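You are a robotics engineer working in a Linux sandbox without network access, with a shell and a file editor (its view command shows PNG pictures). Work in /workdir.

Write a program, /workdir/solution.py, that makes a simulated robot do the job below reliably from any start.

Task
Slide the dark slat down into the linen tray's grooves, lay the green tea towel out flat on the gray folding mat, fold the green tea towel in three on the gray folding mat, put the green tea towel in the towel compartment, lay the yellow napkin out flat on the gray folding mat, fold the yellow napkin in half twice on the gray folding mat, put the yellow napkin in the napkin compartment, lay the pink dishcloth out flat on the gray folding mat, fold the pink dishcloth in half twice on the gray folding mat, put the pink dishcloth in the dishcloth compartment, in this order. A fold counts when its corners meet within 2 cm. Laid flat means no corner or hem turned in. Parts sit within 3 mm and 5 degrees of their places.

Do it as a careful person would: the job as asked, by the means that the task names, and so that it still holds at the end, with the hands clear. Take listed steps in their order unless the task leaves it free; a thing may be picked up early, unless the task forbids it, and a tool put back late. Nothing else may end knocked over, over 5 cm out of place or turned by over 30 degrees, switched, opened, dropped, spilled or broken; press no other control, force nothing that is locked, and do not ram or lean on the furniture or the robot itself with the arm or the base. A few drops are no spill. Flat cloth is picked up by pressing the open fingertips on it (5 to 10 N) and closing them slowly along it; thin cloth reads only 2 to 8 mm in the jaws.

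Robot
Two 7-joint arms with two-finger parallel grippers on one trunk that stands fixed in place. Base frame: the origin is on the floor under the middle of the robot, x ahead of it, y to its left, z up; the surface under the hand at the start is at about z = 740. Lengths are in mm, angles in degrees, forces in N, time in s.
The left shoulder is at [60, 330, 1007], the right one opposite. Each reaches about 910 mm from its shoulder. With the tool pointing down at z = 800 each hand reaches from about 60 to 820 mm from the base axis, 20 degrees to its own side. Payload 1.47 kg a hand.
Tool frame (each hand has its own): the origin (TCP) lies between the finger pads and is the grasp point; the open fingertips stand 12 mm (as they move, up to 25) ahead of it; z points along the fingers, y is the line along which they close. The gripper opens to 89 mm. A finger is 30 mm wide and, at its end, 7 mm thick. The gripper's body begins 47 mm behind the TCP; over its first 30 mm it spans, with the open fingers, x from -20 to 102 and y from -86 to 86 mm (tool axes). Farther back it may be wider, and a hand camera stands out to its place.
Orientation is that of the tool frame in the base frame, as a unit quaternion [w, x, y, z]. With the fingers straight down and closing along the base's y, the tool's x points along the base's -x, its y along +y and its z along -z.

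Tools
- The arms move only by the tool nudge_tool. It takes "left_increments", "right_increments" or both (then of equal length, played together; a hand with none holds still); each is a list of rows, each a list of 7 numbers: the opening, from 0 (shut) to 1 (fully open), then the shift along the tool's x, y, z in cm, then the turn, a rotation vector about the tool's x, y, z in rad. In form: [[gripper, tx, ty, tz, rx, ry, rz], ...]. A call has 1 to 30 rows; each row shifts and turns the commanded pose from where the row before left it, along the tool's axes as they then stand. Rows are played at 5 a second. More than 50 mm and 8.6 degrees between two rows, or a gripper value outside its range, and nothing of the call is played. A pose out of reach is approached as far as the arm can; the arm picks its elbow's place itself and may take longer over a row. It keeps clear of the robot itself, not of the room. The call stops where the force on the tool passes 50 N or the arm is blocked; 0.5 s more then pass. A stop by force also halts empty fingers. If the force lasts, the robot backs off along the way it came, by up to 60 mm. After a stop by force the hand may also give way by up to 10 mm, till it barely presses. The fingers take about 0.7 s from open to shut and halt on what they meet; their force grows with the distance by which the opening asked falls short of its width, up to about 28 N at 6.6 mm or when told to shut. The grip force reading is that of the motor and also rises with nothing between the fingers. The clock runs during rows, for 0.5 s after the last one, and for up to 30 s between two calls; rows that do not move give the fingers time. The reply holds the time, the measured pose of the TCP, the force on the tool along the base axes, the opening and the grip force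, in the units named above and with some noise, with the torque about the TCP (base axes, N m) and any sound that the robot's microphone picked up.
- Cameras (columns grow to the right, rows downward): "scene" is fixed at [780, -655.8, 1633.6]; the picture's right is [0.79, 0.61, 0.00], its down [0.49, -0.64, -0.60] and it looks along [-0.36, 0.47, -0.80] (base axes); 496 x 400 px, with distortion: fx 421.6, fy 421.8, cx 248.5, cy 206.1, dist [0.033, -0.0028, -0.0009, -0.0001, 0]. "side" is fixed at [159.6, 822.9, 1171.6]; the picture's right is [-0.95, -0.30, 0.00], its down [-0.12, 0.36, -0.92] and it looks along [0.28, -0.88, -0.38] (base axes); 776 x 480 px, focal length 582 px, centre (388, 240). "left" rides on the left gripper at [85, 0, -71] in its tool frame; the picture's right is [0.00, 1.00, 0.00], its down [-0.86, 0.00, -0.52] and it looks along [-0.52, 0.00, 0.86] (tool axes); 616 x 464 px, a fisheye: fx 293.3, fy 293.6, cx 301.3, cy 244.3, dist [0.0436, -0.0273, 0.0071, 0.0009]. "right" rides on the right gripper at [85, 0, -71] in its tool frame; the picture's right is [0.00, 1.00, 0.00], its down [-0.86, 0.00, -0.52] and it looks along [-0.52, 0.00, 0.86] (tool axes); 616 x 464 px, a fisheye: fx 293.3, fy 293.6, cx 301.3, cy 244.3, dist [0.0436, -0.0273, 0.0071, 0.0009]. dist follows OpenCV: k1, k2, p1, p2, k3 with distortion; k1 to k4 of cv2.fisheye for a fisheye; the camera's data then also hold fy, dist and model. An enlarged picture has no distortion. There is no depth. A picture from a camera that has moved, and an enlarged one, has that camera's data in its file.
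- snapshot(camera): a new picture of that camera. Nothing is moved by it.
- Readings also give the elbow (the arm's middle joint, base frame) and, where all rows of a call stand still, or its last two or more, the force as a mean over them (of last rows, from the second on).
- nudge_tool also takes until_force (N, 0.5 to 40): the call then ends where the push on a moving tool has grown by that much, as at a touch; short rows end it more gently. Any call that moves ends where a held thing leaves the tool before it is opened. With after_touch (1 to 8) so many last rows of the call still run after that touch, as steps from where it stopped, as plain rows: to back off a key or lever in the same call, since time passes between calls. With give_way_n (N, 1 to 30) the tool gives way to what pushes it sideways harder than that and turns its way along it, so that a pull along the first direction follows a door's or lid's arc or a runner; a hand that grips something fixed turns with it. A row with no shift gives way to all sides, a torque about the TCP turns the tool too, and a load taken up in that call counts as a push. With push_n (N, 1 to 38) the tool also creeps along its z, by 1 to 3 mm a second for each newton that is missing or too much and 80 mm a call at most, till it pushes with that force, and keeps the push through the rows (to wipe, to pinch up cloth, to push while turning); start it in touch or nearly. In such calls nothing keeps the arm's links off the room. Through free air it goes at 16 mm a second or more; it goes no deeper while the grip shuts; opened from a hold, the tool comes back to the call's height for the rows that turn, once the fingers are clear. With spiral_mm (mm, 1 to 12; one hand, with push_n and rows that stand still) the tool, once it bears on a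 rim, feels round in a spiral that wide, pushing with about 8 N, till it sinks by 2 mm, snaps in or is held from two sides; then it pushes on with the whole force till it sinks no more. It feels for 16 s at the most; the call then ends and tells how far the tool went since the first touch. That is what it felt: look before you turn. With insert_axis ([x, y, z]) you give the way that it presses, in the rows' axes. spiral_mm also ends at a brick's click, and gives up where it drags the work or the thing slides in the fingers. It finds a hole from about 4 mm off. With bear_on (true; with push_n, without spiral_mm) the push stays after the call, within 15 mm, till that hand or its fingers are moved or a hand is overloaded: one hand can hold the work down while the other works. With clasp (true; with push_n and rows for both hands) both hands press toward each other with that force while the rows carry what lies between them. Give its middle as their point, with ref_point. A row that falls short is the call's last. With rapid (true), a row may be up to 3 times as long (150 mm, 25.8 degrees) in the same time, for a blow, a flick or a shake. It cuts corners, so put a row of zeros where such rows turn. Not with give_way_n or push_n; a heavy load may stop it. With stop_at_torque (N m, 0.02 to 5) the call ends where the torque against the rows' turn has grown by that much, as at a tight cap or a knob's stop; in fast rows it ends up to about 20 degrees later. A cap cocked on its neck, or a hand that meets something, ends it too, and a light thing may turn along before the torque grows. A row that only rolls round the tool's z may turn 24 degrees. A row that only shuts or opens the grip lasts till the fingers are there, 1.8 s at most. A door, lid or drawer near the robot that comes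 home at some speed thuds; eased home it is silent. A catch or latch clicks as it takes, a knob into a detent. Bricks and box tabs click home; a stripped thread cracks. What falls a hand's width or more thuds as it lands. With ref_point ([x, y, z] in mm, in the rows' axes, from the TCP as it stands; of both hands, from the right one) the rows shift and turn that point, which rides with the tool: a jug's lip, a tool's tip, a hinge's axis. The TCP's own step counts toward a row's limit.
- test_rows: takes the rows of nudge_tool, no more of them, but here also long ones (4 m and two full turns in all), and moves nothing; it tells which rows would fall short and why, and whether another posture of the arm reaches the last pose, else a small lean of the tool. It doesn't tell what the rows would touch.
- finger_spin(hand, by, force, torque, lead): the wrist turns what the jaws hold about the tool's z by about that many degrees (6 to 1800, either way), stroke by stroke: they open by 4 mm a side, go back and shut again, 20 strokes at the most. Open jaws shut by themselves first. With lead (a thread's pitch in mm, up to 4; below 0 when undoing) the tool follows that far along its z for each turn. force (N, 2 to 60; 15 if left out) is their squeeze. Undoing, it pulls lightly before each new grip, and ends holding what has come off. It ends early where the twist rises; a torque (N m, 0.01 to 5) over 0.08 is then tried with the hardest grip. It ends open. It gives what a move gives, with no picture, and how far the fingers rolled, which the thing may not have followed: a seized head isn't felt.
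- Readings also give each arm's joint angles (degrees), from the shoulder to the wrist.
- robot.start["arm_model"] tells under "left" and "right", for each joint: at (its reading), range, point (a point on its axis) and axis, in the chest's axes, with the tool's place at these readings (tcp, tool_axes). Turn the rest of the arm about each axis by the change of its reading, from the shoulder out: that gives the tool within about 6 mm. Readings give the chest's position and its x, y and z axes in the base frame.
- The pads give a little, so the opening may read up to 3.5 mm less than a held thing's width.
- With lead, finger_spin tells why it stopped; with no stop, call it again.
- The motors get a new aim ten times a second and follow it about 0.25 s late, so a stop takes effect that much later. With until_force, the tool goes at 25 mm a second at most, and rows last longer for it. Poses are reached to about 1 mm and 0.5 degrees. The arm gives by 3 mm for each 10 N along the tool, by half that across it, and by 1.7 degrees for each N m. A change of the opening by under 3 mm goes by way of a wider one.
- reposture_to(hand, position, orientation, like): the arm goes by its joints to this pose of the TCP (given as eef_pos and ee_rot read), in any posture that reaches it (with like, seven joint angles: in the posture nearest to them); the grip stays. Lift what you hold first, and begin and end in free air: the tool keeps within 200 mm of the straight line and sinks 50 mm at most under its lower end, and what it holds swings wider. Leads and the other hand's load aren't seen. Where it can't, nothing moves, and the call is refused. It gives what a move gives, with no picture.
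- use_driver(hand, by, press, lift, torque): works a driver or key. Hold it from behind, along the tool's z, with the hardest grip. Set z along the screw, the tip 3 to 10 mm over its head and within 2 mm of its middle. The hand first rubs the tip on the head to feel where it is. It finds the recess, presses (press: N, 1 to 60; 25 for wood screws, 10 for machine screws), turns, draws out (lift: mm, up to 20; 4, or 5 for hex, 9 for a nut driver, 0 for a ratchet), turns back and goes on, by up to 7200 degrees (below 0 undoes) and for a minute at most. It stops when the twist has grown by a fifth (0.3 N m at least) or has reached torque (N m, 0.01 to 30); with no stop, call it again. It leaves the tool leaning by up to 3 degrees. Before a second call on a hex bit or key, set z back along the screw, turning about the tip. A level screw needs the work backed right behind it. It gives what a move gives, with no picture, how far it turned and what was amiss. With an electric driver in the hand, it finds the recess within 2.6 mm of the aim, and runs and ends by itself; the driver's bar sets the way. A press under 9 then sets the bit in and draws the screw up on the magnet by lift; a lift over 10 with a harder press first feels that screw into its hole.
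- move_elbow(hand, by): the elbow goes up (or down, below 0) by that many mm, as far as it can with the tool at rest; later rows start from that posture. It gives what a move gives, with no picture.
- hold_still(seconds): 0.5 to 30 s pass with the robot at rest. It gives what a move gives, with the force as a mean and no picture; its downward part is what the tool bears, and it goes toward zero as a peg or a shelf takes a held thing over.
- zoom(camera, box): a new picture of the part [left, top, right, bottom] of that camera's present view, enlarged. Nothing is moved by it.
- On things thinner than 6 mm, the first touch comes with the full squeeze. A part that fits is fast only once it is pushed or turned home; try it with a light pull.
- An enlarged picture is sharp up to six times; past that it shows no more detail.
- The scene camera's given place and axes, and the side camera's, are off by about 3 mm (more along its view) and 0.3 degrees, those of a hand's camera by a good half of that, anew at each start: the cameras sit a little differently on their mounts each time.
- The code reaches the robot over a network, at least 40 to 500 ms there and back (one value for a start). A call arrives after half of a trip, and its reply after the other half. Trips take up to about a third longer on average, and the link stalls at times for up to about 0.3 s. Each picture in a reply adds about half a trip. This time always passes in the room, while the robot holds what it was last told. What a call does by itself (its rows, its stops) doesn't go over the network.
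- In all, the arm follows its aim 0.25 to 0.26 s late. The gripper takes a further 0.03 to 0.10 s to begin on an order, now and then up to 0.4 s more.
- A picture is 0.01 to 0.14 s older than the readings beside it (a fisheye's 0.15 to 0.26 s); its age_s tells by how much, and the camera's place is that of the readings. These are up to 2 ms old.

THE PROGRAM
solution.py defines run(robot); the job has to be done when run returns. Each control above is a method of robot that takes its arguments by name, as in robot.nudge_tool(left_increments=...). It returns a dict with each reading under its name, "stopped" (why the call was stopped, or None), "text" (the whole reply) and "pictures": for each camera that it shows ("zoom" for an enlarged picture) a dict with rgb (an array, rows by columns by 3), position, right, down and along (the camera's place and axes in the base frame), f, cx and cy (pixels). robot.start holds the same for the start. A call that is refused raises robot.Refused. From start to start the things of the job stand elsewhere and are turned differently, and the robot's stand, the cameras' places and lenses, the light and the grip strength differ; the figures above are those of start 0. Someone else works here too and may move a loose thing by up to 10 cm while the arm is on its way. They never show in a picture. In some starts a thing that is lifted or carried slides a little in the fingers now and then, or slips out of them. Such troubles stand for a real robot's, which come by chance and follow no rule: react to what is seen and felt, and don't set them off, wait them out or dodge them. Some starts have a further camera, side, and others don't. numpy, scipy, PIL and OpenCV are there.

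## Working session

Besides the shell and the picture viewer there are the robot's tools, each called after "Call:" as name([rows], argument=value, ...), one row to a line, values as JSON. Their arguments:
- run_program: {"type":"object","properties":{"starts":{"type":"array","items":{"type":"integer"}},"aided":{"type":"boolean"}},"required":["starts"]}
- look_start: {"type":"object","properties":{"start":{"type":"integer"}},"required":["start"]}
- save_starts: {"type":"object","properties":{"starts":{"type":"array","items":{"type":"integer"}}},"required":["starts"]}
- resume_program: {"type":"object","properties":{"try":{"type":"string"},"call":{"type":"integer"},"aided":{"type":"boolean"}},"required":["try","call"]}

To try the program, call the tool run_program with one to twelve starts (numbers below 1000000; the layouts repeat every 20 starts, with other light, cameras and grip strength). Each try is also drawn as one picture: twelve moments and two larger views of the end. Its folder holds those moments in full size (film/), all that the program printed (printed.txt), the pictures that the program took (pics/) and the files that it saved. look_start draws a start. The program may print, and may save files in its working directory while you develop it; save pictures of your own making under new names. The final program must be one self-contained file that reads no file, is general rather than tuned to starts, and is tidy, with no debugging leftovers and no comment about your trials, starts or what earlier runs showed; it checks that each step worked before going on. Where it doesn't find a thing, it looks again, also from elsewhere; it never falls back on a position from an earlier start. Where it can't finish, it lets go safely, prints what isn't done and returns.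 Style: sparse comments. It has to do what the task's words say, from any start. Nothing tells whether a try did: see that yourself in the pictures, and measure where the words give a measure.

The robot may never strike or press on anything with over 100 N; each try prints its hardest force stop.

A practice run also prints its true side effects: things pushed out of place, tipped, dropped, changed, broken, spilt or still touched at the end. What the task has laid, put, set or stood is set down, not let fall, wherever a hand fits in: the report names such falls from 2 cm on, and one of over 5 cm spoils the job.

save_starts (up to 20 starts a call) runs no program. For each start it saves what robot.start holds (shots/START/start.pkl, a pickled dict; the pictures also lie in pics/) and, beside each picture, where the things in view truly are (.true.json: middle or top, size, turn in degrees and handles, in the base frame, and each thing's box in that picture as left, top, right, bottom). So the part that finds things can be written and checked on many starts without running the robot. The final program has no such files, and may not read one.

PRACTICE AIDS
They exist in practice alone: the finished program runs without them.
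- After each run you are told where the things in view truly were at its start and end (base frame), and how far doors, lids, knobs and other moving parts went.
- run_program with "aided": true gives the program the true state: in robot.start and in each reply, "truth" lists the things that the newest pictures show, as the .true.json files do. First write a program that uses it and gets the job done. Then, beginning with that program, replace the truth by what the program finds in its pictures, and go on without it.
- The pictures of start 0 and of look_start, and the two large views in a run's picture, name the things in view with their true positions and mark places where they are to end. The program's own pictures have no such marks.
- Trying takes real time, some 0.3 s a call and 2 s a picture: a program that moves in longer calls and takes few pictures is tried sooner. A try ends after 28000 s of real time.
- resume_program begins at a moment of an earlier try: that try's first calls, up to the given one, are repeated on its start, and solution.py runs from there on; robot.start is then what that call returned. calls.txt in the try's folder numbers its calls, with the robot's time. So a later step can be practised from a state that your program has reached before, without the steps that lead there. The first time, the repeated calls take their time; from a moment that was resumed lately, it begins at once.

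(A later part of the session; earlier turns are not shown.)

```bash
cd /workdir; for d in runs/041_start*; do echo "== $d $(grep -h VAR $d/log.txt | head -1)"; grep -hE "EXCESS|STATE .* [0-9] [0-9]+|SETBACK|STOP" $d/log.txt | grep -v "EXCESS.*xx" | cut -c1-150 | head -30; done
```

```text
== runs/041_start12 VAR {'cloth': 'pink', 'bite': 38, 'stroke': 12, 'tip': 2}
  4.9 n0 r [520, -260, 1040, -180, 12, 0, 89] err [0.4, -0.1, 0.2, 0.1] F [0.3, -0.3, -0.2] w 88.9 q [6, -13, 3, 118, -1, 63, 10] STOP reposture // 
  47.8 n12 l [394, 81, 999, 180, 0, 0, 0] err [1.3, -68.4, 1.8, -0.7] F [-0.1, -5.3, 0.0] w 3.1 q [43, -3, 0, 111, 1, 72, 42] | r [396, -221, 999, -18
  98.5 n9 l [394, 81, 999, 180, 0, 0, 0] err [-0.3, -26.4, 1.7, 0.2] F [1.0, -0.6, -0.4] w 2.5 q [40, -8, 0, 117, 0, 72, 40] | r [396, -221, 999, -180
SETBACK the cloth slipped out
  127.6 n14 l [394, 81, 999, 180, 0, 0, 0] err [-0.6, -69.8, -0.3, -0.3] F [-0.3, -2.2, -0.1] w 4.6 q [39, -4, 4, 113, 2, 70, 42] | r [396, -221, 999,
  175.7 n7 l [394, 98, 999, 180, 0, 0, 0] err [-0.8, -4.8, -0.2, -0.5] F [0.3, -3.1, -0.3] w 2.1 q [40, -13, -4, 122, -1, 72, 36] | r [396, -204, 999,
  198.8 n14 l [394, 81, 999, 180, 0, 0, 0] err [-0.3, -59.9, -1.0, -0.4] F [-0.6, -2.2, -0.8] w 2.4 q [35, -5, 7, 114, 2, 70, 41] | r [396, -221, 999,
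  222.3 n9 l [394, 141, 999, 180, 0, 0, 0] err [-0.3, -33.8, 0.6, -0.2] F [-0.4, -2.0, -1.0] w 2.2 q [39, -15, -5, 123, -1, 72, 35] | r [396, -161, 99
  243.7 n13 l [394, 81, 999, 180, 0, 0, 0] err [1.7, -61.6, -0.2, 0.1] F [-0.1, -2.0, -0.5] w 2.3 q [34, -4, 8, 112, 1, 72, 43] | r [396, -221, 999, -
STATE pink 0 267
EXCESS 1 [7.6 7.  3.1 4.2]
STATE pink 1 287
EXCESS 2 [ -0.9 -15.    6.3   9.8]
EXCESS 1 [-126.7 -140.7    6.3    9.8]
  343.9 n12 l [394, 81, 999, 180, 0, 0, 0] err [-0.4, -59.0, 1.5, -0.3] F [-0.7, -1.9, 0.7] w 2.3 q [18, -5, 24, 113, 2, 72, 41] | r [396, -221, 999, 
  369.6 n11 l [394, 81, 999, 180, 0, 0, 0] err [-1.5, -59.8, 1.0, -0.3] F [-1.2, -1.9, 0.1] w 2.6 q [30, -5, 12, 113, 1, 72, 42] | r [396, -221, 999, 
  392.2 n11 l [394, 141, 999, 180, 0, 0, 0] err [-0.5, -67.6, 2.6, -0.6] F [-0.4, -5.9, -1.6] w 2.8 q [16, -12, 19, 119, 5, 72, 33] | r [396, -161, 99
== runs/041_start13 VAR {'cloth': 'yellow', 'bite': 38, 'stroke': 12, 'tip': 4}
  4.9 n0 r [520, -260, 1040, -180, 12, 0, 89] err [0.2, 0.3, 0.0, 0.1] F [0.2, 0.3, -0.7] w 88.8 q [6, -13, 3, 118, -2, 63, 10] STOP reposture // 
  38.3 n0 l [401, 293, 980, 180, 0, 0, 44] err [0.3, -0.1, -0.5, 0.1] F [-0.5, -0.5, 0.4] w 44.2 q [6, -26, 0, 136, 0, 70, 6] STOP reposture // 
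  49.2 n15 l [396, 86, 1003, 180, 0, 0, 0] err [-0.4, -62.4, 0.3, -0.0] F [-0.6, -2.7, 0.5] w 2.9 q [23, -6, 18, 113, 3, 71, 40] | r [396, -222, 1003,
  70.4 n12 l [396, 146, 1003, 180, 0, 0, 0] err [-0.2, -73.0, 1.3, -0.3] F [-0.5, -4.1, -0.1] w 2.0 q [17, -12, 19, 119, 4, 72, 34] | r [396, -162, 10
  94.7 n13 l [396, 146, 1003, 180, 0, 0, 0] err [1.8, -65.4, -1.2, 0.2] F [0.4, -2.2, -0.1] w 2.2 q [21, -12, 14, 119, 3, 72, 34] | r [396, -162, 1003
  138.8 n13 l [396, 129, 1003, 180, 0, 0, 0] err [1.8, -65.7, -1.7, -0.1] F [-0.8, -1.8, -0.3] w 2.4 q [15, -10, 22, 117, 4, 72, 35] | r [396, -179, 1
  190.0 n13 l [396, 146, 1003, 180, 0, 0, 0] err [-0.1, -66.0, -0.3, 0.1] F [-0.7, -2.5, -0.4] w 2.3 q [9, -13, 25, 119, 6, 73, 32] | r [396, -162, 10
  213.1 n12 l [396, 136, 1003, 180, 0, 0, 0] err [-1.8, -58.9, -1.0, -0.0] F [-0.1, -1.5, 0.4] w 2.0 q [1, -14, 33, 119, 8, 73, 30] | r [396, -172, 10
STATE yellow 0 226
EXCESS 1 [23.   2.8  4.   6.5]
  265.0 n12 l [396, 146, 1003, 180, 0, 0, 0] err [-0.6, -68.6, 3.9, -0.2] F [0.2, -4.3, -0.6] w 4.7 q [9, -13, 25, 119, 6, 73, 32] | r [396, -162, 100
  287.5 n14 l [396, 137, 1003, 180, 0, 0, 0] err [0.2, -66.9, -2.4, -0.1] F [0.1, -2.8, -0.2] w 2.5 q [-1, -13, 35, 118, 8, 72, 31] | r [396, -170, 10
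STATE yellow 0 300
EXCESS 1 [14.1  2.   6.8 16.4]
  330.7 n13 l [396, 94, 1003, 180, 0, 0, 0] err [1.0, -65.7, -2.1, 0.2] F [-0.5, -2.1, 0.1] w 2.3 q [17, -6, 24, 113, 2, 72, 40] | r [396, -213, 1003,
STATE yellow 0 352
EXCESS 1 [  7.2   0.7 -12.8  11.7]
  386.6 n13 l [396, 100, 1003, 180, 0, 0, 0] err [0.8, -64.8, 2.5, 0.1] F [0.2, -2.7, -0.1] w 2.0 q [23, -6, 17, 113, 2, 73, 40] | r [396, -208, 1003,
  413.3 n13 l [396, 146, 1003, 180, 0, 0, 0] err [0.5, -7.1, 2.5, 0.2] F [-0.5, -3.0, 0.4] w 2.4 q [28, -18, 1, 125, 0, 73, 29] | r [396, -162, 1003, 
== runs/041_start15 VAR {'cloth': 'yellow', 'bite': 48, 'stroke': 22, 'tip': 4}
  7.3 n0 r [520, -260, 1040, -180, 12, 0, 89] err [-0.2, 0.3, 0.0, 0.1] F [0.6, 0.1, -0.1] w 88.8 q [6, -13, 3, 118, -1, 63, 10] STOP reposture // 
  44.4 n0 l [400, 290, 980, 180, 0, 0, 44] err [0.2, -0.4, 0.5, 0.0] F [-0.8, 0.1, -0.1] w 44.5 q [7, -26, 0, 136, 0, 70, 7] STOP reposture // 
  57.7 n11 l [392, 84, 1003, 180, 0, 0, 0] err [1.1, -36.7, 0.3, -0.1] F [0.2, -1.7, -0.3] w 2.1 q [22, -8, 17, 116, 2, 72, 38] | r [392, -224, 1003, 
  86.2 n14 l [392, 144, 1003, 180, 0, 0, 0] err [-3.3, -59.0, 1.3, -0.1] F [0.2, -2.9, 0.1] w 1.8 q [20, -14, 15, 121, 4, 72, 34] | r [392, -164, 1003
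STATE yellow 0 99
EXCESS 1 [16.6  5.   1.   4.4]
  134.7 n12 l [392, 112, 1003, 180, 0, 0, 0] err [0.3, -65.0, -1.0, -0.2] F [-0.4, -2.3, 0.8] w 2.1 q [30, -8, 10, 116, 1, 72, 39] | r [392, -196, 100
  161.1 n13 l [392, 144, 1003, 180, 0, 0, 0] err [-0.4, -58.8, -2.6, -0.2] F [-0.7, -2.1, -0.3] w 2.1 q [23, -13, 12, 121, 2, 72, 34] | r [392, -164, 
STATE yellow 0 174
EXCESS 1 [11.4  3.   1.9  2.7]
STATE yellow 1 196
  206.8 n10 l [313, 45, 754, 267, 4, -6, 0] err [1.3, 0.4, -0.8, -0.2] F [0.2, 0.1, 0.2] w 8.9 q [1, 4, 46, 154, -4, 16, 136] | r [308, -43, 751, -273
  208.2 n10 l [313, 45, 754, 267, 4, -6, 0] err [1.6, 0.3, -0.6, -0.2] F [-0.0, 1.3, -0.3] w 8.9 q [1, 4, 46, 154, -4, 16, 136] | r [308, -43, 751, -2
SETBACK a hand could not get to its place
  209.5 n2 l [315, 45, 756, 266, 4, -6, 40] err [-0.2, 0.3, -0.4, 0.0] F [0.3, 0.4, 0.2] w 40.0 q [0, 3, 46, 154, -2, 16, 134] | r [308, -43, 754, -27
EXCESS 1 [ 11.  -21.7   0.6   5.3]
  235.2 n11 l [392, 144, 1003, 180, 0, 0, 0] err [-0.9, -64.2, 1.2, -0.2] F [0.8, -3.0, 0.3] w 2.9 q [10, -14, 24, 120, 6, 73, 32] | r [392, -164, 100
  258.9 n13 l [392, 144, 1003, 180, 0, 0, 0] err [1.1, -64.7, -2.2, -0.3] F [0.1, -2.9, -0.9] w 1.7 q [13, -12, 22, 120, 5, 72, 32] | r [392, -164, 10
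  287.7 n13 l [392, 144, 1003, 180, 0, 0, 0] err [-1.1, -67.2, -0.1, 0.2] F [-0.5, -2.0, -0.7] w 1.8 q [18, -13, 18, 120, 4, 72, 34] | r [392, -164, 1
STATE yellow 0 303
EXCESS 1 [ 7.1  2.7  5.  -0.5]
STATE yellow 1 326
  335.3 n11 l [315, 51, 757, 267, 4, -6, 0] err [-28.3, 2.1, -12.3, -0.3] F [-1.1, 2.6, 1.7] w 44.0 q [-18, 4, 66, 157, -2, 16, 136] | r [310, -37, 75
SETBACK stopped in row 4 (left hand): the force on the tool passed its limit at 54 N (the readings are from after the stop) (hand on the other arm); t
EXCESS 1 [ 2.2  5.3 11.4 -0.8]
  367.9 n12 l [392, 144, 1003, 180, 0, 0, 0] err [0.6, -57.4, -0.1, -0.1] F [0.3, -2.7, 0.4] w 2.3 q [1, -15, 31, 121, 8, 73, 29] | r [392, -164, 1003
  393.6 n13 l [392, 144, 1003, 180, 0, 0, 0] err [0.4, -64.9, -1.4, 0.0] F [0.2, -3.3, -0.3] w 1.7 q [7, -14, 27, 120, 7, 72, 31] | r [392, -164, 1003
STATE yellow 0 406
== runs/041_start17 VAR {'cloth': 'green', 'bite': 48, 'stroke': 12, 'tip': 2}
  53.1 n12 l [392, 165, 1013, 180, 0, 0, 0] err [-0.5, -42.5, 0.5, 0.2] F [0.6, -2.9, 0.2] w 3.9 q [29, -17, 3, 123, 1, 74, 32] | r [394, -271, 1013, 
  76.4 n13 l [392, 152, 1013, 180, 0, 0, 0] err [-0.8, -59.2, -3.1, -0.2] F [-0.2, -2.5, -0.1] w 3.2 q [22, -14, 12, 120, 3, 74, 33] | r [394, -284, 1
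  102.5 n11 l [392, 176, 1013, 180, 0, 0, 0] err [0.5, -45.5, -3.4, -0.2] F [-0.1, -2.1, -0.8] w 2.3 q [23, -18, 7, 124, 2, 74, 29] | r [394, -260, 10
  150.8 n11 l [392, 190, 1013, 180, 0, 0, 0] err [0.9, -57.7, -2.3, -0.4] F [-0.1, -3.0, -0.2] w 2.9 q [18, -18, 10, 124, 4, 74, 27] | r [394, -246, 1
  166.6 n0 r [328, -71, 1042, -180, 12, 0, 89] err [-0.1, -0.2, -0.5, 0.1] F [-0.8, 0.2, 0.0] w 88.8 q [42, -29, 6, 130, -6, 70, 49] STOP reposture //
  222.2 n11 l [392, 180, 1013, 180, 0, 0, 0] err [-0.2, -45.1, -0.4, 0.2] F [0.7, -2.3, -1.3] w 2.7 q [23, -18, 6, 124, 3, 74, 28] | r [394, -256, 101
  269.8 n11 l [392, 174, 1013, 180, 0, 0, 0] err [-0.7, -57.3, -1.7, -0.0] F [0.0, -2.3, 0.0] w 2.8 q [18, -17, 13, 123, 4, 74, 29] | r [394, -262, 10
  322.0 n11 l [392, 171, 1013, 180, 0, 0, 0] err [1.2, -51.7, 0.0, 0.2] F [-0.2, -2.3, 0.1] w 2.3 q [22, -17, 9, 122, 3, 74, 30] | r [394, -265, 1013,
STATE green 0 335
EXCESS 1 [7.9 3.6 9.2 8.7]
STATE green 1 354
EXCESS 2 [ 2.  -0.1  4.6 -1.9]
STATE green 2 380
== runs/041_start19 VAR {'cloth': 'yellow', 'bite': 38, 'stroke': 22, 'tip': 2}
  43.2 n9 l [394, 86, 1003, 180, 0, 0, 0] err [-1.2, -23.1, -0.7, -0.1] F [-0.8, -2.4, -0.3] w 2.4 q [83, -14, -40, 118, -9, 73, 46] | r [394, -222, 1
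  56.3 n0 l [399, 292, 979, 180, 0, 0, 42] err [0.3, 0.1, -0.4, -0.2] F [-0.2, 0.2, -0.7] w 41.3 q [6, -26, 0, 136, 0, 70, 6] STOP reposture // 
  68.8 n13 l [394, 146, 1003, 180, 0, 0, 0] err [-0.4, -65.8, -0.2, -0.2] F [0.8, -3.6, -0.9] w 1.8 q [20, -13, 15, 120, 3, 72, 34] | r [394, -162, 10
  111.6 n14 l [394, 146, 1003, 180, 0, 0, 0] err [0.1, -65.0, -0.1, -0.2] F [-0.7, -1.7, -0.6] w 1.9 q [23, -12, 12, 120, 3, 72, 34] | r [394, -162, 1
  164.4 n13 l [394, 135, 1003, 180, 0, 0, 0] err [2.1, -58.5, 0.7, -0.1] F [0.5, -1.6, -0.1] w 2.0 q [14, -12, 21, 119, 4, 72, 33] | r [394, -173, 100
  210.9 n13 l [394, 146, 1003, 180, 0, 0, 0] err [-0.2, -58.4, -0.6, -0.3] F [-0.3, -2.0, 0.5] w 2.4 q [8, -14, 25, 120, 6, 73, 30] | r [394, -162, 10
  259.0 n13 l [394, 146, 1003, 180, 0, 0, 0] err [0.7, -57.7, 0.2, -0.0] F [-0.2, -2.2, 0.3] w 2.3 q [-3, -16, 34, 120, 9, 73, 28] | r [394, -162, 100
  303.0 n13 l [394, 86, 1003, 180, 0, 0, 0] err [0.8, -64.0, -0.6, -0.3] F [0.8, -2.1, -0.9] w 2.4 q [11, -5, 30, 112, 3, 72, 40] | r [394, -222, 1003
  328.6 n13 l [394, 146, 1003, 180, 0, 0, 0] err [-1.8, -58.8, -0.3, -0.1] F [0.2, -2.7, -0.4] w 1.7 q [0, -16, 32, 121, 9, 73, 28] | r [394, -162, 10
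STATE yellow 0 340
EXCESS 1 [3.3 5.6 2.6 2.5]
STATE yellow 1 360
EXCESS 2 [-0.3  6.1  4.4  5.1]
EXCESS 1 [-131.  -124.5    4.4    5.1]
== runs/041_start3 VAR {'cloth': 'green', 'bite': 38, 'stroke': 22, 'tip': 2}
  51.3 n17 l [394, 209, 1013, 180, 0, 0, 0] err [0.8, -36.5, 1.2, -0.0] F [0.1, -2.3, 0.0] w 3.1 q [38, -22, -11, 126, -4, 75, 29] | r [396, -227, 101
  78.2 n20 l [394, 209, 1013, 180, 0, 0, 0] err [0.5, -96.4, -3.4, -0.4] F [0.3, -2.2, 0.2] w 3.3 q [43, -16, -9, 122, -2, 74, 35] | r [396, -227, 101
  105.1 n12 l [394, 202, 1013, 180, 0, 0, 0] err [1.0, -40.9, -0.7, -0.4] F [-0.2, -2.6, 0.1] w 4.0 q [39, -21, -10, 126, -4, 74, 30] | r [396, -234, 
  169.5 n13 l [394, 149, 1013, 180, 0, 0, 0] err [2.1, -12.6, 0.0, -0.1] F [0.4, -3.1, 0.4] w 2.7 q [52, -19, -19, 123, -6, 75, 36] | r [396, -287, 10
  186.2 n0 r [331, -69, 1040, -180, 12, 0, 89] err [0.1, -0.0, 0.2, 0.0] F [-0.5, 0.5, 0.6] w 88.7 q [42, -28, 6, 130, -7, 70, 50] STOP reposture // 
  198.9 n14 l [394, 149, 1013, 180, 0, 0, 0] err [-1.1, -48.3, -1.1, -0.5] F [-0.2, -2.2, -0.5] w 2.5 q [47, -15, -11, 120, -3, 74, 37] | r [396, -287
  223.5 n12 l [394, 149, 1013, 180, 0, 0, 0] err [-1.7, -52.1, -0.2, -0.6] F [-0.1, -1.7, 0.3] w 2.9 q [49, -14, -13, 120, -3, 74, 38] | r [396, -287,
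  247.4 n12 l [394, 176, 1013, 180, 0, 0, 0] err [1.2, -59.8, 1.4, -0.1] F [0.0, -1.4, 0.0] w 1.8 q [44, -16, -10, 121, -3, 74, 35] | r [396, -260, 10
  273.2 n12 l [394, 184, 1013, 180, 0, 0, 0] err [2.6, -56.4, 1.1, 0.1] F [0.1, -2.4, 0.1] w 2.7 q [45, -17, -12, 122, -4, 74, 35] | r [396, -252, 101
  300.1 n12 l [394, 194, 1013, 180, 0, 0, 0] err [1.1, -59.2, 0.7, 0.2] F [0.4, -2.3, -0.3] w 2.9 q [42, -18, -10, 124, -3, 74, 34] | r [396, -242, 10
  327.1 n11 l [394, 187, 1013, 180, 0, 0, 0] err [1.8, -48.9, -0.4, 0.1] F [0.2, -3.0, -0.2] w 2.5 q [46, -19, -14, 124, -4, 74, 34] | r [396, -249, 1
  352.7 n11 l [394, 172, 1013, 180, 0, 0, 0] err [0.2, -50.6, 3.1, -0.1] F [0.3, -2.3, 0.1] w 2.5 q [42, -17, -9, 122, -3, 75, 34] | r [396, -264, 101
STATE green 0 366
EXCESS 1 [11.7  5.4  8.9 -2.8]
STATE green 1 386
EXCESS 2 [10.8 -6.8 -2.  -1.6]
STATE green 2 412
== runs/041_start39 VAR {'cloth': 'green', 'bite': 48, 'stroke': 12, 'tip': 4}
  46.0 n16 l [394, 210, 1013, 180, 0, 0, 0] err [-0.1, -49.9, -0.1, 0.1] F [0.4, -2.5, 0.3] w 4.2 q [26, -20, 1, 126, 0, 75, 27] | r [394, -226, 1013,
  70.0 n20 l [394, 210, 1013, 180, 0, 0, 0] err [0.2, -111.0, -2.6, -0.1] F [0.6, -1.6, 0.2] w 4.5 q [24, -14, 10, 121, 3, 73, 32] | r [394, -226, 101
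  93.0 n14 l [394, 210, 1013, 180, 0, 0, 0] err [-0.5, -59.0, 0.0, -0.2] F [0.3, -2.8, 0.1] w 2.8 q [24, -20, 3, 125, 2, 74, 27] | r [394, -226, 1013,
  116.4 n15 l [394, 190, 1013, 180, 0, 0, 0] err [0.2, -55.1, -0.4, -0.0] F [0.6, 0.3, -0.3] w 2.5 q [20, -18, 9, 123, 3, 74, 28] | r [394, -246, 1013
  166.7 n11 l [394, 204, 1013, 180, 0, 0, 0] err [0.1, -29.7, 0.2, -0.2] F [-0.3, -2.2, 0.6] w 2.7 q [14, -22, 9, 126, 4, 75, 22] | r [394, -232, 1013
  190.1 n13 l [394, 210, 1013, 180, 0, 0, 0] err [0.6, -57.5, 3.3, -0.2] F [0.8, -2.2, 0.1] w 2.4 q [19, -20, 7, 124, 3, 75, 25] | r [394, -226, 1013,
  206.5 n0 r [332, -69, 1042, -180, 12, 0, 89] err [0.6, 0.1, -0.2, 0.0] F [0.0, -0.3, 0.4] w 88.8 q [42, -28, 6, 129, -6, 70, 49] STOP reposture // 
  240.8 n12 l [394, 198, 1013, 180, 0, 0, 0] err [1.3, -51.9, -2.2, -0.5] F [-0.8, -2.4, -0.2] w 2.9 q [21, -19, 6, 125, 2, 74, 26] | r [394, -238, 10
STATE green 0 274
EXCESS 1 [ 3.9  7.6 16.2 16.6]
  330.7 n17 l [394, 150, 1013, 180, 0, 0, 0] err [1.1, -76.2, 1.5, -0.0] F [-0.1, -2.7, -0.4] w 2.8 q [57, -12, -18, 117, -3, 74, 40] | r [394, -286, 
  382.9 n7 l [394, 150, 1013, 180, 0, 0, 0] err [-0.6, -14.1, 0.8, 0.3] F [1.2, -2.7, -0.4] w 2.3 q [67, -22, -31, 123, -11, 76, 41] | r [394, -286, 1
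  408.1 n13 l [394, 150, 1013, 180, 0, 0, 0] err [-0.3, -62.5, 0.3, -0.1] F [0.2, -3.3, -0.5] w 2.9 q [60, -14, -21, 119, -5, 74, 41] | r [394, -286, 
== runs/041_start4 VAR {'cloth': 'pink', 'bite': 48, 'stroke': 12, 'tip': 4}
  49.5 n12 l [394, 81, 999, 180, 0, 0, 0] err [-0.6, -69.2, 2.8, -0.3] F [-0.3, -4.7, 0.1] w 4.0 q [77, -4, -32, 111, -2, 72, 45] | r [394, -221, 999,
  73.2 n12 l [394, 81, 999, 180, 0, 0, 0] err [0.0, -66.3, -1.0, -0.1] F [0.4, -1.7, -0.1] w 2.7 q [58, -4, -15, 112, -1, 72, 44] | r [394, -221, 999,
  97.1 n13 l [394, 134, 999, 180, 0, 0, 0] err [-0.7, -65.3, 1.2, -0.0] F [-0.6, -3.3, 0.3] w 2.7 q [62, -12, -22, 119, -5, 72, 42] | r [394, -168, 99
  123.0 n13 l [394, 141, 999, 180, 0, 0, 0] err [0.2, -60.0, 0.9, -0.0] F [0.5, -2.3, -0.2] w 2.5 q [46, -12, -8, 120, -2, 72, 38] | r [394, -161, 999
STATE pink 0 135
EXCESS 1 [ 6.8 -0.3  3.9  2.4]
STATE pink 1 157
EXCESS 2 [6.3 3.3 3.9 4.4]
STATE pink 2 176
EXCESS 3 [  8.4 -10.1  10.6   5.2]
STATE pink 3 197
EXCESS 4 [-4.6  0.2  0.9  1.8]
STATE pink 4 223
  271.1 n12 l [394, 84, 1003, 180, 0, 0, 0] err [-0.1, -43.8, -1.6, -0.1] F [-0.5, -3.3, 0.1] w 3.9 q [49, -7, -7, 115, -1, 72, 42] | r [394, -224, 10
  294.6 n13 l [394, 144, 1003, 180, 0, 0, 0] err [-2.5, -65.2, -0.6, -0.3] F [-0.6, -1.1, 0.5] w 2.6 q [47, -12, -9, 120, -2, 72, 38] | r [394, -164, 
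  322.9 n13 l [394, 141, 1003, 180, 0, 0, 0] err [0.2, -61.9, -0.7, -0.1] F [0.7, -3.0, -0.8] w 2.2 q [50, -12, -12, 120, -2, 72, 39] | r [394, -166, 
  351.0 n13 l [394, 84, 1003, 180, 0, 0, 0] err [-0.2, -59.8, -2.4, -0.0] F [0.3, -1.2, -0.4] w 1.6 q [60, -5, -16, 113, -2, 72, 44] | r [394, -224, 1
STATE yellow 0 364
EXCESS 1 [15.5  0.9 -1.1  7.9]
  395.2 n12 l [394, 144, 1003, 180, 0, 0, 0] err [1.4, -65.7, 0.1, 0.2] F [-0.6, -4.1, -0.3] w 2.3 q [60, -12, -21, 119, -4, 72, 41] | r [394, -164, 1
== runs/041_start45 VAR {'cloth': 'pink', 'bite': 48, 'stroke': 22, 'tip': 4}
  6.5 n0 r [520, -262, 1039, -180, 12, 0, 89] err [-0.0, -0.2, 0.3, -0.0] F [1.0, 0.5, -0.4] w 88.7 q [5, -13, 4, 119, -1, 63, 9] STOP reposture // 
  49.9 n13 l [394, 82, 999, 180, 0, 0, 0] err [-0.7, -53.7, -0.1, -0.1] F [-0.6, -2.7, -0.8] w 3.5 q [44, -6, -2, 114, 0, 71, 42] | r [396, -220, 999,
  71.8 n14 l [394, 134, 999, 180, 0, 0, 0] err [0.3, -68.7, 2.7, 0.3] F [0.4, -1.9, 0.8] w 4.1 q [30, -11, 7, 120, 3, 70, 36] | r [396, -168, 999, -18
  96.1 n13 l [394, 121, 999, 180, 0, 0, 0] err [-0.2, -54.5, 2.8, 0.0] F [0.4, -2.5, -0.1] w 2.1 q [35, -11, 3, 119, 1, 72, 38] | r [396, -181, 999, -
  119.7 n14 l [394, 138, 999, 180, 0, 0, 0] err [-1.5, -56.7, -3.5, -0.2] F [-0.2, -2.6, 0.1] w 1.8 q [32, -13, 3, 122, 2, 70, 35] | r [396, -164, 999
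  173.2 n14 l [394, 82, 999, 180, 0, 0, 0] err [-2.5, -71.8, 1.2, -0.1] F [0.3, -2.9, -0.8] w 2.9 q [48, -5, -4, 113, 1, 70, 43] | r [396, -220, 999, 
  199.7 n11 l [394, 82, 999, 180, 0, 0, 0] err [0.5, -67.6, 1.2, 0.1] F [0.3, -2.6, 0.1] w 2.6 q [59, -3, -15, 111, -1, 72, 45] | r [396, -220, 999, -
STATE pink 0 212
EXCESS 1 [10.7 -3.7 -1.6  5.6]
STATE pink 1 232
  250.9 n0 r [399, -4, 1041, -180, 12, 0, 89] err [1.0, -0.2, 0.1, -0.2] F [0.4, -0.3, 0.8] w 88.9 q [39, -9, 9, 113, -8, 68, 51] STOP reposture // 
EXCESS 2 [10.3  6.7  0.1 12.4]
EXCESS 1 [-1.152e+02 -1.188e+02  1.000e-01  1.240e+01]
  348.2 n13 l [394, 82, 999, 180, 0, 0, 0] err [4.0, -62.1, 1.3, -0.3] F [-0.1, -1.9, 0.1] w 3.4 q [53, -4, -10, 112, -1, 72, 43] | r [396, -220, 999,
  370.4 n12 l [394, 131, 999, 180, 0, 0, 0] err [0.8, -71.5, 0.2, -0.1] F [0.5, -5.0, 0.1] w 3.8 q [50, -10, -10, 118, -2, 71, 40] | r [396, -171, 999
  393.3 n13 l [394, 142, 999, 180, 0, 0, 0] err [-0.5, -60.2, -0.5, -0.3] F [-0.1, -2.6, 0.2] w 3.0 q [47, -12, -9, 121, -2, 71, 38] | r [396, -160, 9
== runs/041_start46 VAR {'cloth': 'yellow', 'bite': 48, 'stroke': 22, 'tip': 2}
  8.6 n0 r [400, -370, 980, -180, 0, 0, 89] err [-0.2, 0.2, 0.3, 0.1] F [-0.2, -0.1, 0.2] w 88.8 q [-6, -26, 0, 136, 0, 70, -7] STOP reposture // 
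  41.4 n0 l [400, 290, 980, 180, 0, 0, 44] err [0.2, 0.3, -0.5, 0.1] F [1.2, 0.5, -0.1] w 43.6 q [7, -26, 0, 136, 0, 70, 7] STOP reposture // 
  53.6 n11 l [395, 85, 1003, 180, 0, 0, 0] err [0.1, -25.6, 0.1, 0.1] F [-0.2, -3.5, 0.1] w 2.2 q [18, -10, 20, 117, 3, 72, 36] | r [396, -222, 1003, 
  76.0 n12 l [394, 145, 1003, 180, 0, 0, 0] err [-1.7, -63.0, -1.3, -0.4] F [-0.4, -2.5, 0.0] w 2.4 q [17, -13, 18, 120, 4, 73, 33] | r [396, -162, 10
  89.6 n0 r [331, -69, 1040, -180, 12, 0, 89] err [0.8, 0.1, -0.3, 0.0] F [0.4, 0.1, 0.3] w 88.8 q [42, -28, 6, 130, -6, 70, 49] STOP reposture // 
  108.8 n4 l [402, -222, 743, 180, 0, 0, 0] err [-2.9, -0.4, 1.7, 0.1] F [-0.1, 0.4, 0.5] w 0.2 q [45, 50, 19, 78, -18, 55, 68] STOP stopped in row 3 
SETBACK stopped in row 3 (left hand): the held thing left the tool; the commanded pose is now the measured one
  131.9 n12 l [395, 119, 1003, 180, 0, 0, 0] err [0.6, -47.3, -0.4, -0.0] F [0.3, -2.4, 1.2] w 2.2 q [22, -11, 14, 119, 3, 72, 35] | r [396, -188, 100
  157.9 n12 l [395, 142, 1003, 180, 0, 0, 0] err [0.4, -47.2, 0.2, 0.1] F [0.2, -2.8, -0.1] w 2.5 q [18, -14, 15, 121, 4, 72, 32] | r [396, -165, 1003
  180.1 n11 l [394, 145, 1003, 180, 0, 0, 0] err [-0.2, -35.7, 0.0, -0.1] F [-0.5, -1.2, -0.5] w 3.0 q [19, -16, 13, 123, 4, 72, 30] | r [396, -162, 1
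  203.4 n14 l [395, 101, 1003, 180, 0, 0, 0] err [-0.4, -34.6, -0.3, -0.1] F [0.2, -2.3, -0.6] w 1.9 q [19, -11, 18, 118, 4, 72, 35] | r [396, -207, 1
  255.3 n9 l [395, 85, 1003, 180, 0, 0, 0] err [-1.2, -16.1, -0.9, -0.2] F [-0.6, -1.4, 0.6] w 1.9 q [33, -11, 4, 119, 1, 72, 37] | r [396, -222, 1003
  278.7 n15 l [395, 85, 1003, 180, 0, 0, 0] err [-0.9, -67.7, -1.7, -0.1] F [0.7, -0.8, -0.3] w 2.7 q [24, -5, 18, 113, 3, 71, 41] | r [396, -222, 100
  302.5 n11 l [395, 85, 1003, 180, 0, 0, 0] err [-1.5, -59.5, -1.6, -0.6] F [0.1, -2.8, 0.0] w 2.4 q [34, -5, 8, 113, 1, 72, 41] | r [396, -222, 1003,
  326.9 n13 l [395, 85, 1003, 180, 0, 0, 0] err [-0.7, -64.4, -1.2, -0.4] F [0.1, -1.3, 0.8] w 2.2 q [16, -5, 25, 112, 2, 73, 41] | r [396, -222, 1003
  349.9 n11 l [394, 145, 1003, 180, 0, 0, 0] err [-1.8, -58.1, -2.0, -0.0] F [0.3, -2.0, -0.4] w 1.4 q [9, -14, 25, 121, 6, 72, 31] | r [396, -162, 10
STATE yellow 0 361
EXCESS 1 [  6.8  -0.2   8.6 -16.2]
STATE yellow 1 381
EXCESS 2 [13.3  9.  -2.8  7. ]
EXCESS 1 [-116.8 -121.2   -2.8    7. ]
== runs/041_start5 VAR {'cloth': 'yellow', 'bite': 48, 'stroke': 12, 'tip': 2}
  49.9 n13 l [394, 85, 1003, 180, 0, 0, 0] err [0.4, -65.7, 1.5, -0.2] F [-0.2, -1.8, -0.1] w 2.0 q [78, -5, -34, 112, -3, 73, 45] | r [394, -223, 100
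  73.5 n13 l [394, 141, 1003, 180, 0, 0, 0] err [-0.8, -64.1, 0.8, -0.1] F [-0.3, -1.6, -0.3] w 2.4 q [72, -14, -31, 119, -7, 73, 43] | r [394, -167, 
STATE yellow 0 87
EXCESS 1 [19.5  6.5  2.6  2.8]
  119.7 n12 l [394, 145, 1003, 180, 0, 0, 0] err [-3.0, -63.0, -1.1, 0.1] F [0.4, -7.1, -0.1] w 1.9 q [61, -14, -22, 121, -5, 72, 41] | r [394, -163, 
  143.7 n14 l [394, 106, 1003, 180, 0, 0, 0] err [-0.9, -71.2, -0.6, 0.2] F [0.2, -2.0, -0.3] w 1.8 q [46, -6, -4, 114, 0, 72, 42] | r [394, -202, 100
  170.2 n13 l [394, 145, 1003, 180, 0, 0, 0] err [-3.2, -64.9, 0.6, -0.2] F [0.1, -2.0, -0.6] w 1.8 q [48, -13, -10, 120, -2, 72, 39] | r [394, -163, 
STATE yellow 0 184
EXCESS 1 [3.2 4.5 4.1 1.8]
STATE yellow 1 206
EXCESS 2 [2.4 2.6 3.1 4.5]
STATE yellow 2 225
EXCESS 3 [ 2.8 10.7  5.6 -0.7]
EXCESS 2 [ 2.8 10.7  5.6 -0.7]
  290.4 n14 l [394, 85, 1003, 180, 0, 0, 0] err [-0.3, -72.6, -0.7, 0.0] F [-0.1, -2.3, -0.6] w 2.9 q [20, -5, 22, 113, 4, 71, 41] | r [394, -223, 100
  314.0 n13 l [394, 145, 1003, 180, 0, 0, 0] err [3.5, -65.6, 0.0, 0.2] F [0.1, -1.3, 0.8] w 2.0 q [14, -12, 20, 119, 5, 72, 33] | r [394, -163, 1003,
  337.9 n13 l [394, 143, 1003, 180, 0, 0, 0] err [4.6, -58.5, -0.5, 0.2] F [0.6, -2.9, 0.8] w 2.6 q [16, -12, 18, 119, 4, 72, 33] | r [394, -165, 1003
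  398.0 n15 l [394, 85, 1003, 180, 0, 0, 0] err [0.1, -54.1, 0.6, 0.1] F [0.1, -3.0, 0.3] w 2.9 q [16, -8, 23, 115, 5, 71, 38] | r [394, -223, 1003, -
== runs/041_start8 VAR {'cloth': 'green', 'bite': 38, 'stroke': 22, 'tip': 4}
  56.2 n15 l [396, 193, 1013, 180, 0, 0, 0] err [1.3, -56.3, -1.3, 0.1] F [-0.4, -2.3, -0.6] w 5.1 q [27, -18, 2, 124, 1, 74, 29] | r [396, -243, 1013
  81.8 n19 l [396, 206, 1013, 180, 0, 0, 0] err [1.2, -99.9, 0.7, 0.0] F [0.8, -2.2, 0.2] w 5.1 q [24, -15, 8, 120, 2, 74, 31] | r [396, -230, 1013, -
  105.8 n14 l [396, 206, 1013, 180, 0, 0, 0] err [-1.1, -56.7, -1.2, 0.3] F [-0.1, -3.1, -0.7] w 4.2 q [19, -20, 8, 125, 3, 74, 26] | r [396, -230, 10
  132.8 n13 l [396, 203, 1013, 180, 0, 0, 0] err [-0.5, -5.9, -0.2, 0.1] F [0.5, -2.2, -0.2] w 3.0 q [13, -23, 7, 128, 3, 75, 19] | r [396, -233, 1013
  159.3 n10 l [396, 146, 1013, 180, 0, 0, 0] err [0.7, -35.6, 3.4, 0.3] F [0.0, -3.4, -0.7] w 3.6 q [14, -16, 17, 120, 5, 75, 29] | r [396, -290, 1013
  185.1 n16 l [396, 206, 1013, 180, 0, 0, 0] err [2.1, -70.8, 0.2, -0.1] F [0.5, -2.3, 0.0] w 2.6 q [15, -18, 13, 123, 4, 74, 26] | r [396, -230, 1013
  244.1 n10 l [396, 146, 1013, 180, 0, 0, 0] err [1.7, -24.5, 3.8, 0.2] F [-0.6, -2.1, -0.5] w 3.3 q [17, -16, 13, 121, 4, 75, 28] | r [396, -290, 101
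  273.0 n13 l [396, 146, 1013, 180, 0, 0, 0] err [-2.3, -46.6, 3.5, -0.1] F [0.3, -3.5, 0.1] w 3.2 q [8, -16, 23, 120, 6, 75, 29] | r [396, -290, 1013
  301.9 n11 l [396, 166, 1013, 180, 0, 0, 0] err [-0.9, -54.0, -0.8, -0.5] F [-0.7, -2.9, -0.3] w 2.7 q [14, -16, 17, 121, 5, 74, 28] | r [396, -270, 
  331.7 n0 r [334, -73, 1041, -180, 12, 0, 89] err [0.2, -0.6, 0.1, 0.2] F [0.3, 0.2, -0.7] w 88.8 q [41, -28, 6, 130, -6, 70, 48] STOP reposture // 
STATE green 0 332
EXCESS 1 [20.2 11.6  7.6  1. ]
  401.1 n17 l [396, 146, 1013, 180, 0, 0, 0] err [0.5, -39.9, 0.6, 0.1] F [0.1, -0.2, -0.1] w 0.0 q [47, -15, -12, 120, -3, 74, 36] | r [396, -290, 10
SETBACK the cloth slipped out
```

```bash
cd /workdir; ls runs/041_start*/near* runs/041_start*/film0* runs/041_start*/film1* 2>/dev/null | grep -v "film/"; cat dev/mont.py; cat dev/tops.py; cat dev/crop2.py
```

```text
runs/041_start12/near12_fold.jpg
runs/041_start12/near13_fold.jpg
runs/041_start13/near12_fold.jpg
runs/041_start13/near15_fold.jpg
runs/041_start13/near18_fold.jpg
runs/041_start15/near04_fold.jpg
runs/041_start15/near07_fold.jpg
runs/041_start15/near08_fold.jpg
runs/041_start15/near12_fold.jpg
runs/041_start15/near13_fold.jpg
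runs/041_start17/near18_fold.jpg
runs/041_start17/near20_end.jpg
runs/041_start19/near21_fold.jpg
runs/041_start19/near22_fold.jpg
runs/041_start3/near14_fold.jpg
runs/041_start3/near16_end.jpg
runs/041_start39/near14_fold.jpg
runs/041_start4/film08.jpg
runs/041_start4/near06_fold.jpg
runs/041_start4/near07_fold.jpg
runs/041_start4/near08_fold.jpg
runs/041_start4/near10_end.jpg
runs/041_start4/near16_fold.jpg
runs/041_start45/near09_fold.jpg
runs/041_start45/near10_fold.jpg
runs/041_start46/near15_fold.jpg
runs/041_start46/near16_fold.jpg
runs/041_start5/film10.jpg
runs/041_start5/near04_fold.jpg
runs/041_start5/near08_fold.jpg
runs/041_start5/near09_fold.jpg
runs/041_start5/near10_fold.jpg
runs/041_start8/near13_fold.jpg
import sys,glob,cv2,numpy as np,os
def montage(fs,cols=3,w=600,out='/tmp/o.png'):
    ims=[]
    for f in fs:
        im=cv2.imread(f) if isinstance(f,str) else f
        h=int(w*0.76); s=min(w/im.shape[1],h/im.shape[0])
        im=cv2.resize(im,None,fx=s,fy=s,interpolation=cv2.INTER_AREA if s<1 else cv2.INTER_CUBIC)
        c=np.zeros((h,w,3),np.uint8); c[:im.shape[0],:im.shape[1]]=im[:h,:w]
        if isinstance(f,str): cv2.putText(c,os.path.basename(f)[:-4],(4,14),0,0.5,(0,255,255),1)
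        ims.append(c)
    while len(ims)%cols: ims.append(np.zeros_like(ims[0]))
    cv2.imwrite(out,np.vstack([np.hstack(ims[i:i+cols]) for i in range(0,len(ims),cols)]))
if __name__=='__main__':
    cols,w=int(sys.argv[1]),int(sys.argv[2])
    montage([f for f in sys.argv[3:] if not os.path.basename(f).startswith('000_')],cols,w)
import sys,glob,cv2,numpy as np
# usage: tops.py run width starts...
run,w=sys.argv[1],int(sys.argv[2]); rows=[]
for s in sys.argv[3:]:
    fs=sorted(glob.glob(f'/workdir/runs/{run}_start{s}/top*.jpg'))
    ims=[cv2.imread(f) for f in fs]; ims=[cv2.resize(i[10:400],(w,int(w*390/680)),interpolation=cv2.INTER_AREA) for i in ims]
    if ims: cv2.putText(ims[0],s,(5,ims[0].shape[0]-8),0,0.7,(0,0,255),2); rows+=[np.hstack(ims[k:k+1900//w]) for k in range(0,len(ims),1900//w)]
W=max(r.shape[1] for r in rows)
cv2.imwrite('/tmp/o.png',np.vstack([np.pad(r,((0,2),(0,W-r.shape[1]),(0,0))) for r in rows]))
import sys,cv2,numpy as np,re
# crop2.py run cols size half s:k,k ... : crops centred on the cloth
run,cols,size,half=sys.argv[1],int(sys.argv[2]),int(sys.argv[3]),int(sys.argv[4]); ims=[]
for a in sys.argv[5:]:
    s,ks=a.split(':')
    for k in ks.split(','):
        im=cv2.imread(f'/workdir/runs/{run}_start{s}/top{int(k):02d}.jpg')
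        f=im.astype(float)+4; sat=(np.abs(np.log(f[...,2]/f[...,1]))+np.abs(np.log(f[...,0]/f[...,1]))>0.35); sat[:60]=0; sat[350:]=0; sat[:,:120]=0; sat[:,590:]=0
        r,c=[int(np.median(v)) if len(v) else 200 for v in np.nonzero(sat)]
        im=np.pad(im,((300,300),(300,300),(0,0)))[r+300-half:r+300+half,c+300-half:c+300+half]
        im=np.clip(im*(200/np.percentile(im.max(2),92)),0,255).astype(np.uint8)
        im=cv2.resize(im,(size,size),interpolation=cv2.INTER_CUBIC if size>2*half else cv2.INTER_AREA); cv2.putText(im,f'{s} {k}',(5,size-8),0,0.6,(0,255,255),2); ims.append(im)
while len(ims)%cols: ims.append(ims[0]*0)
cv2.imwrite('/tmp/o.png',np.vstack([np.hstack(ims[i:i+cols]) for i in range(0,len(ims),cols)]))
```

```bash
cd /workdir/runs; cat > ../dev/mont2.py <<'E'
import sys,cv2,numpy as np,os,re
cols,w=int(sys.argv[1]),int(sys.argv[2]); ims=[]
for f in sys.argv[3:]:
    im=cv2.imread(f).astype(float); im=np.clip(im*(215/np.percentile(im.max(2),92)),0,255).astype(np.uint8)
    s=w/max(im.shape[:2]); im=cv2.resize(im,None,fx=s,fy=s,interpolation=cv2.INTER_AREA if s<1 else cv2.INTER_CUBIC)
    h=int(w*float(os.environ.get('H',1))); c=np.zeros((h,w,3),np.uint8); o=max((im.shape[0]-h)//2,0); im=im[o:o+h]; c[:im.shape[0],:im.shape[1]]=im
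    cv2.putText(c,re.sub(r'.*start','',f)[:-4],(4,16),0,0.55,(0,0,255),2); ims.append(c)
while len(ims)%cols: ims.append(ims[0]*0)
cv2.imwrite('/tmp/o.png',np.vstack([np.hstack(ims[i:i+cols]) for i in range(0,len(ims),cols)]))
E
python3 ../dev/mont2.py 4 470 041_start12/near13_fold.jpg 041_start19/near22_fold.jpg 041_start45/near10_fold.jpg 041_start46/near16_fold.jpg 041_start4/near07_fold.jpg 041_start4/near08_fold.jpg 041_start4/near10_end.jpg 041_start5/near09_fold.jpg 041_start5/near10_fold.jpg 041_start15/near08_fold.jpg 041_start15/near13_fold.jpg 041_start13/near18_fold.jpg
```

```text
(no output)
```

View /tmp/o.png

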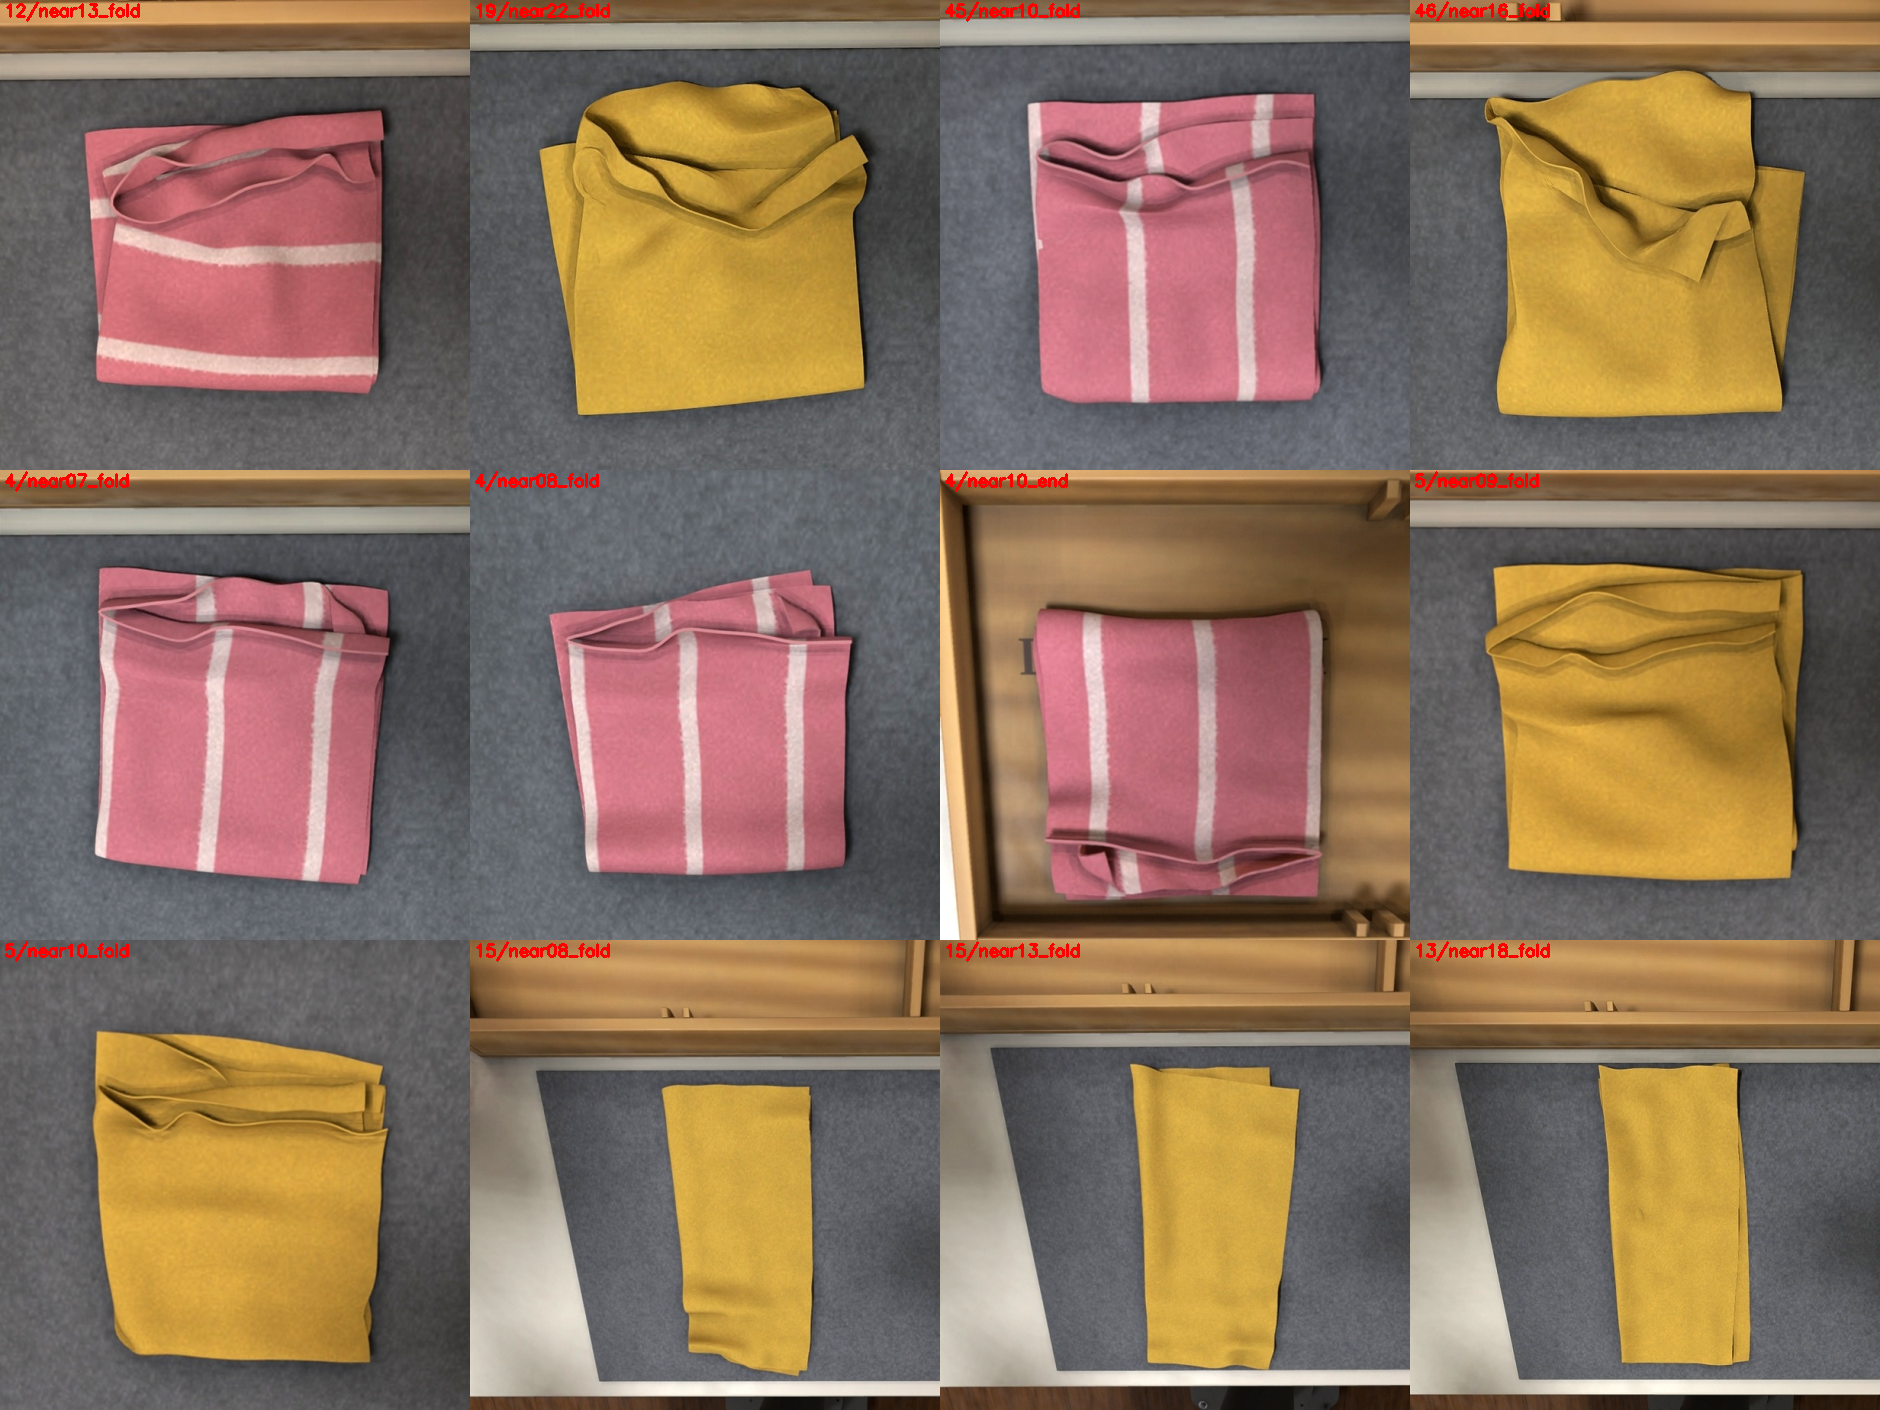

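```bash
cd /workdir/runs; python3 - <<'E'
import cv2,numpy as np
a=cv2.imread('041_start4/film08.jpg');b=cv2.imread('041_start5/film10.jpg')
cv2.imwrite('/tmp/o.png',np.hstack([a,b]))
E
```

```text
(no output)
```

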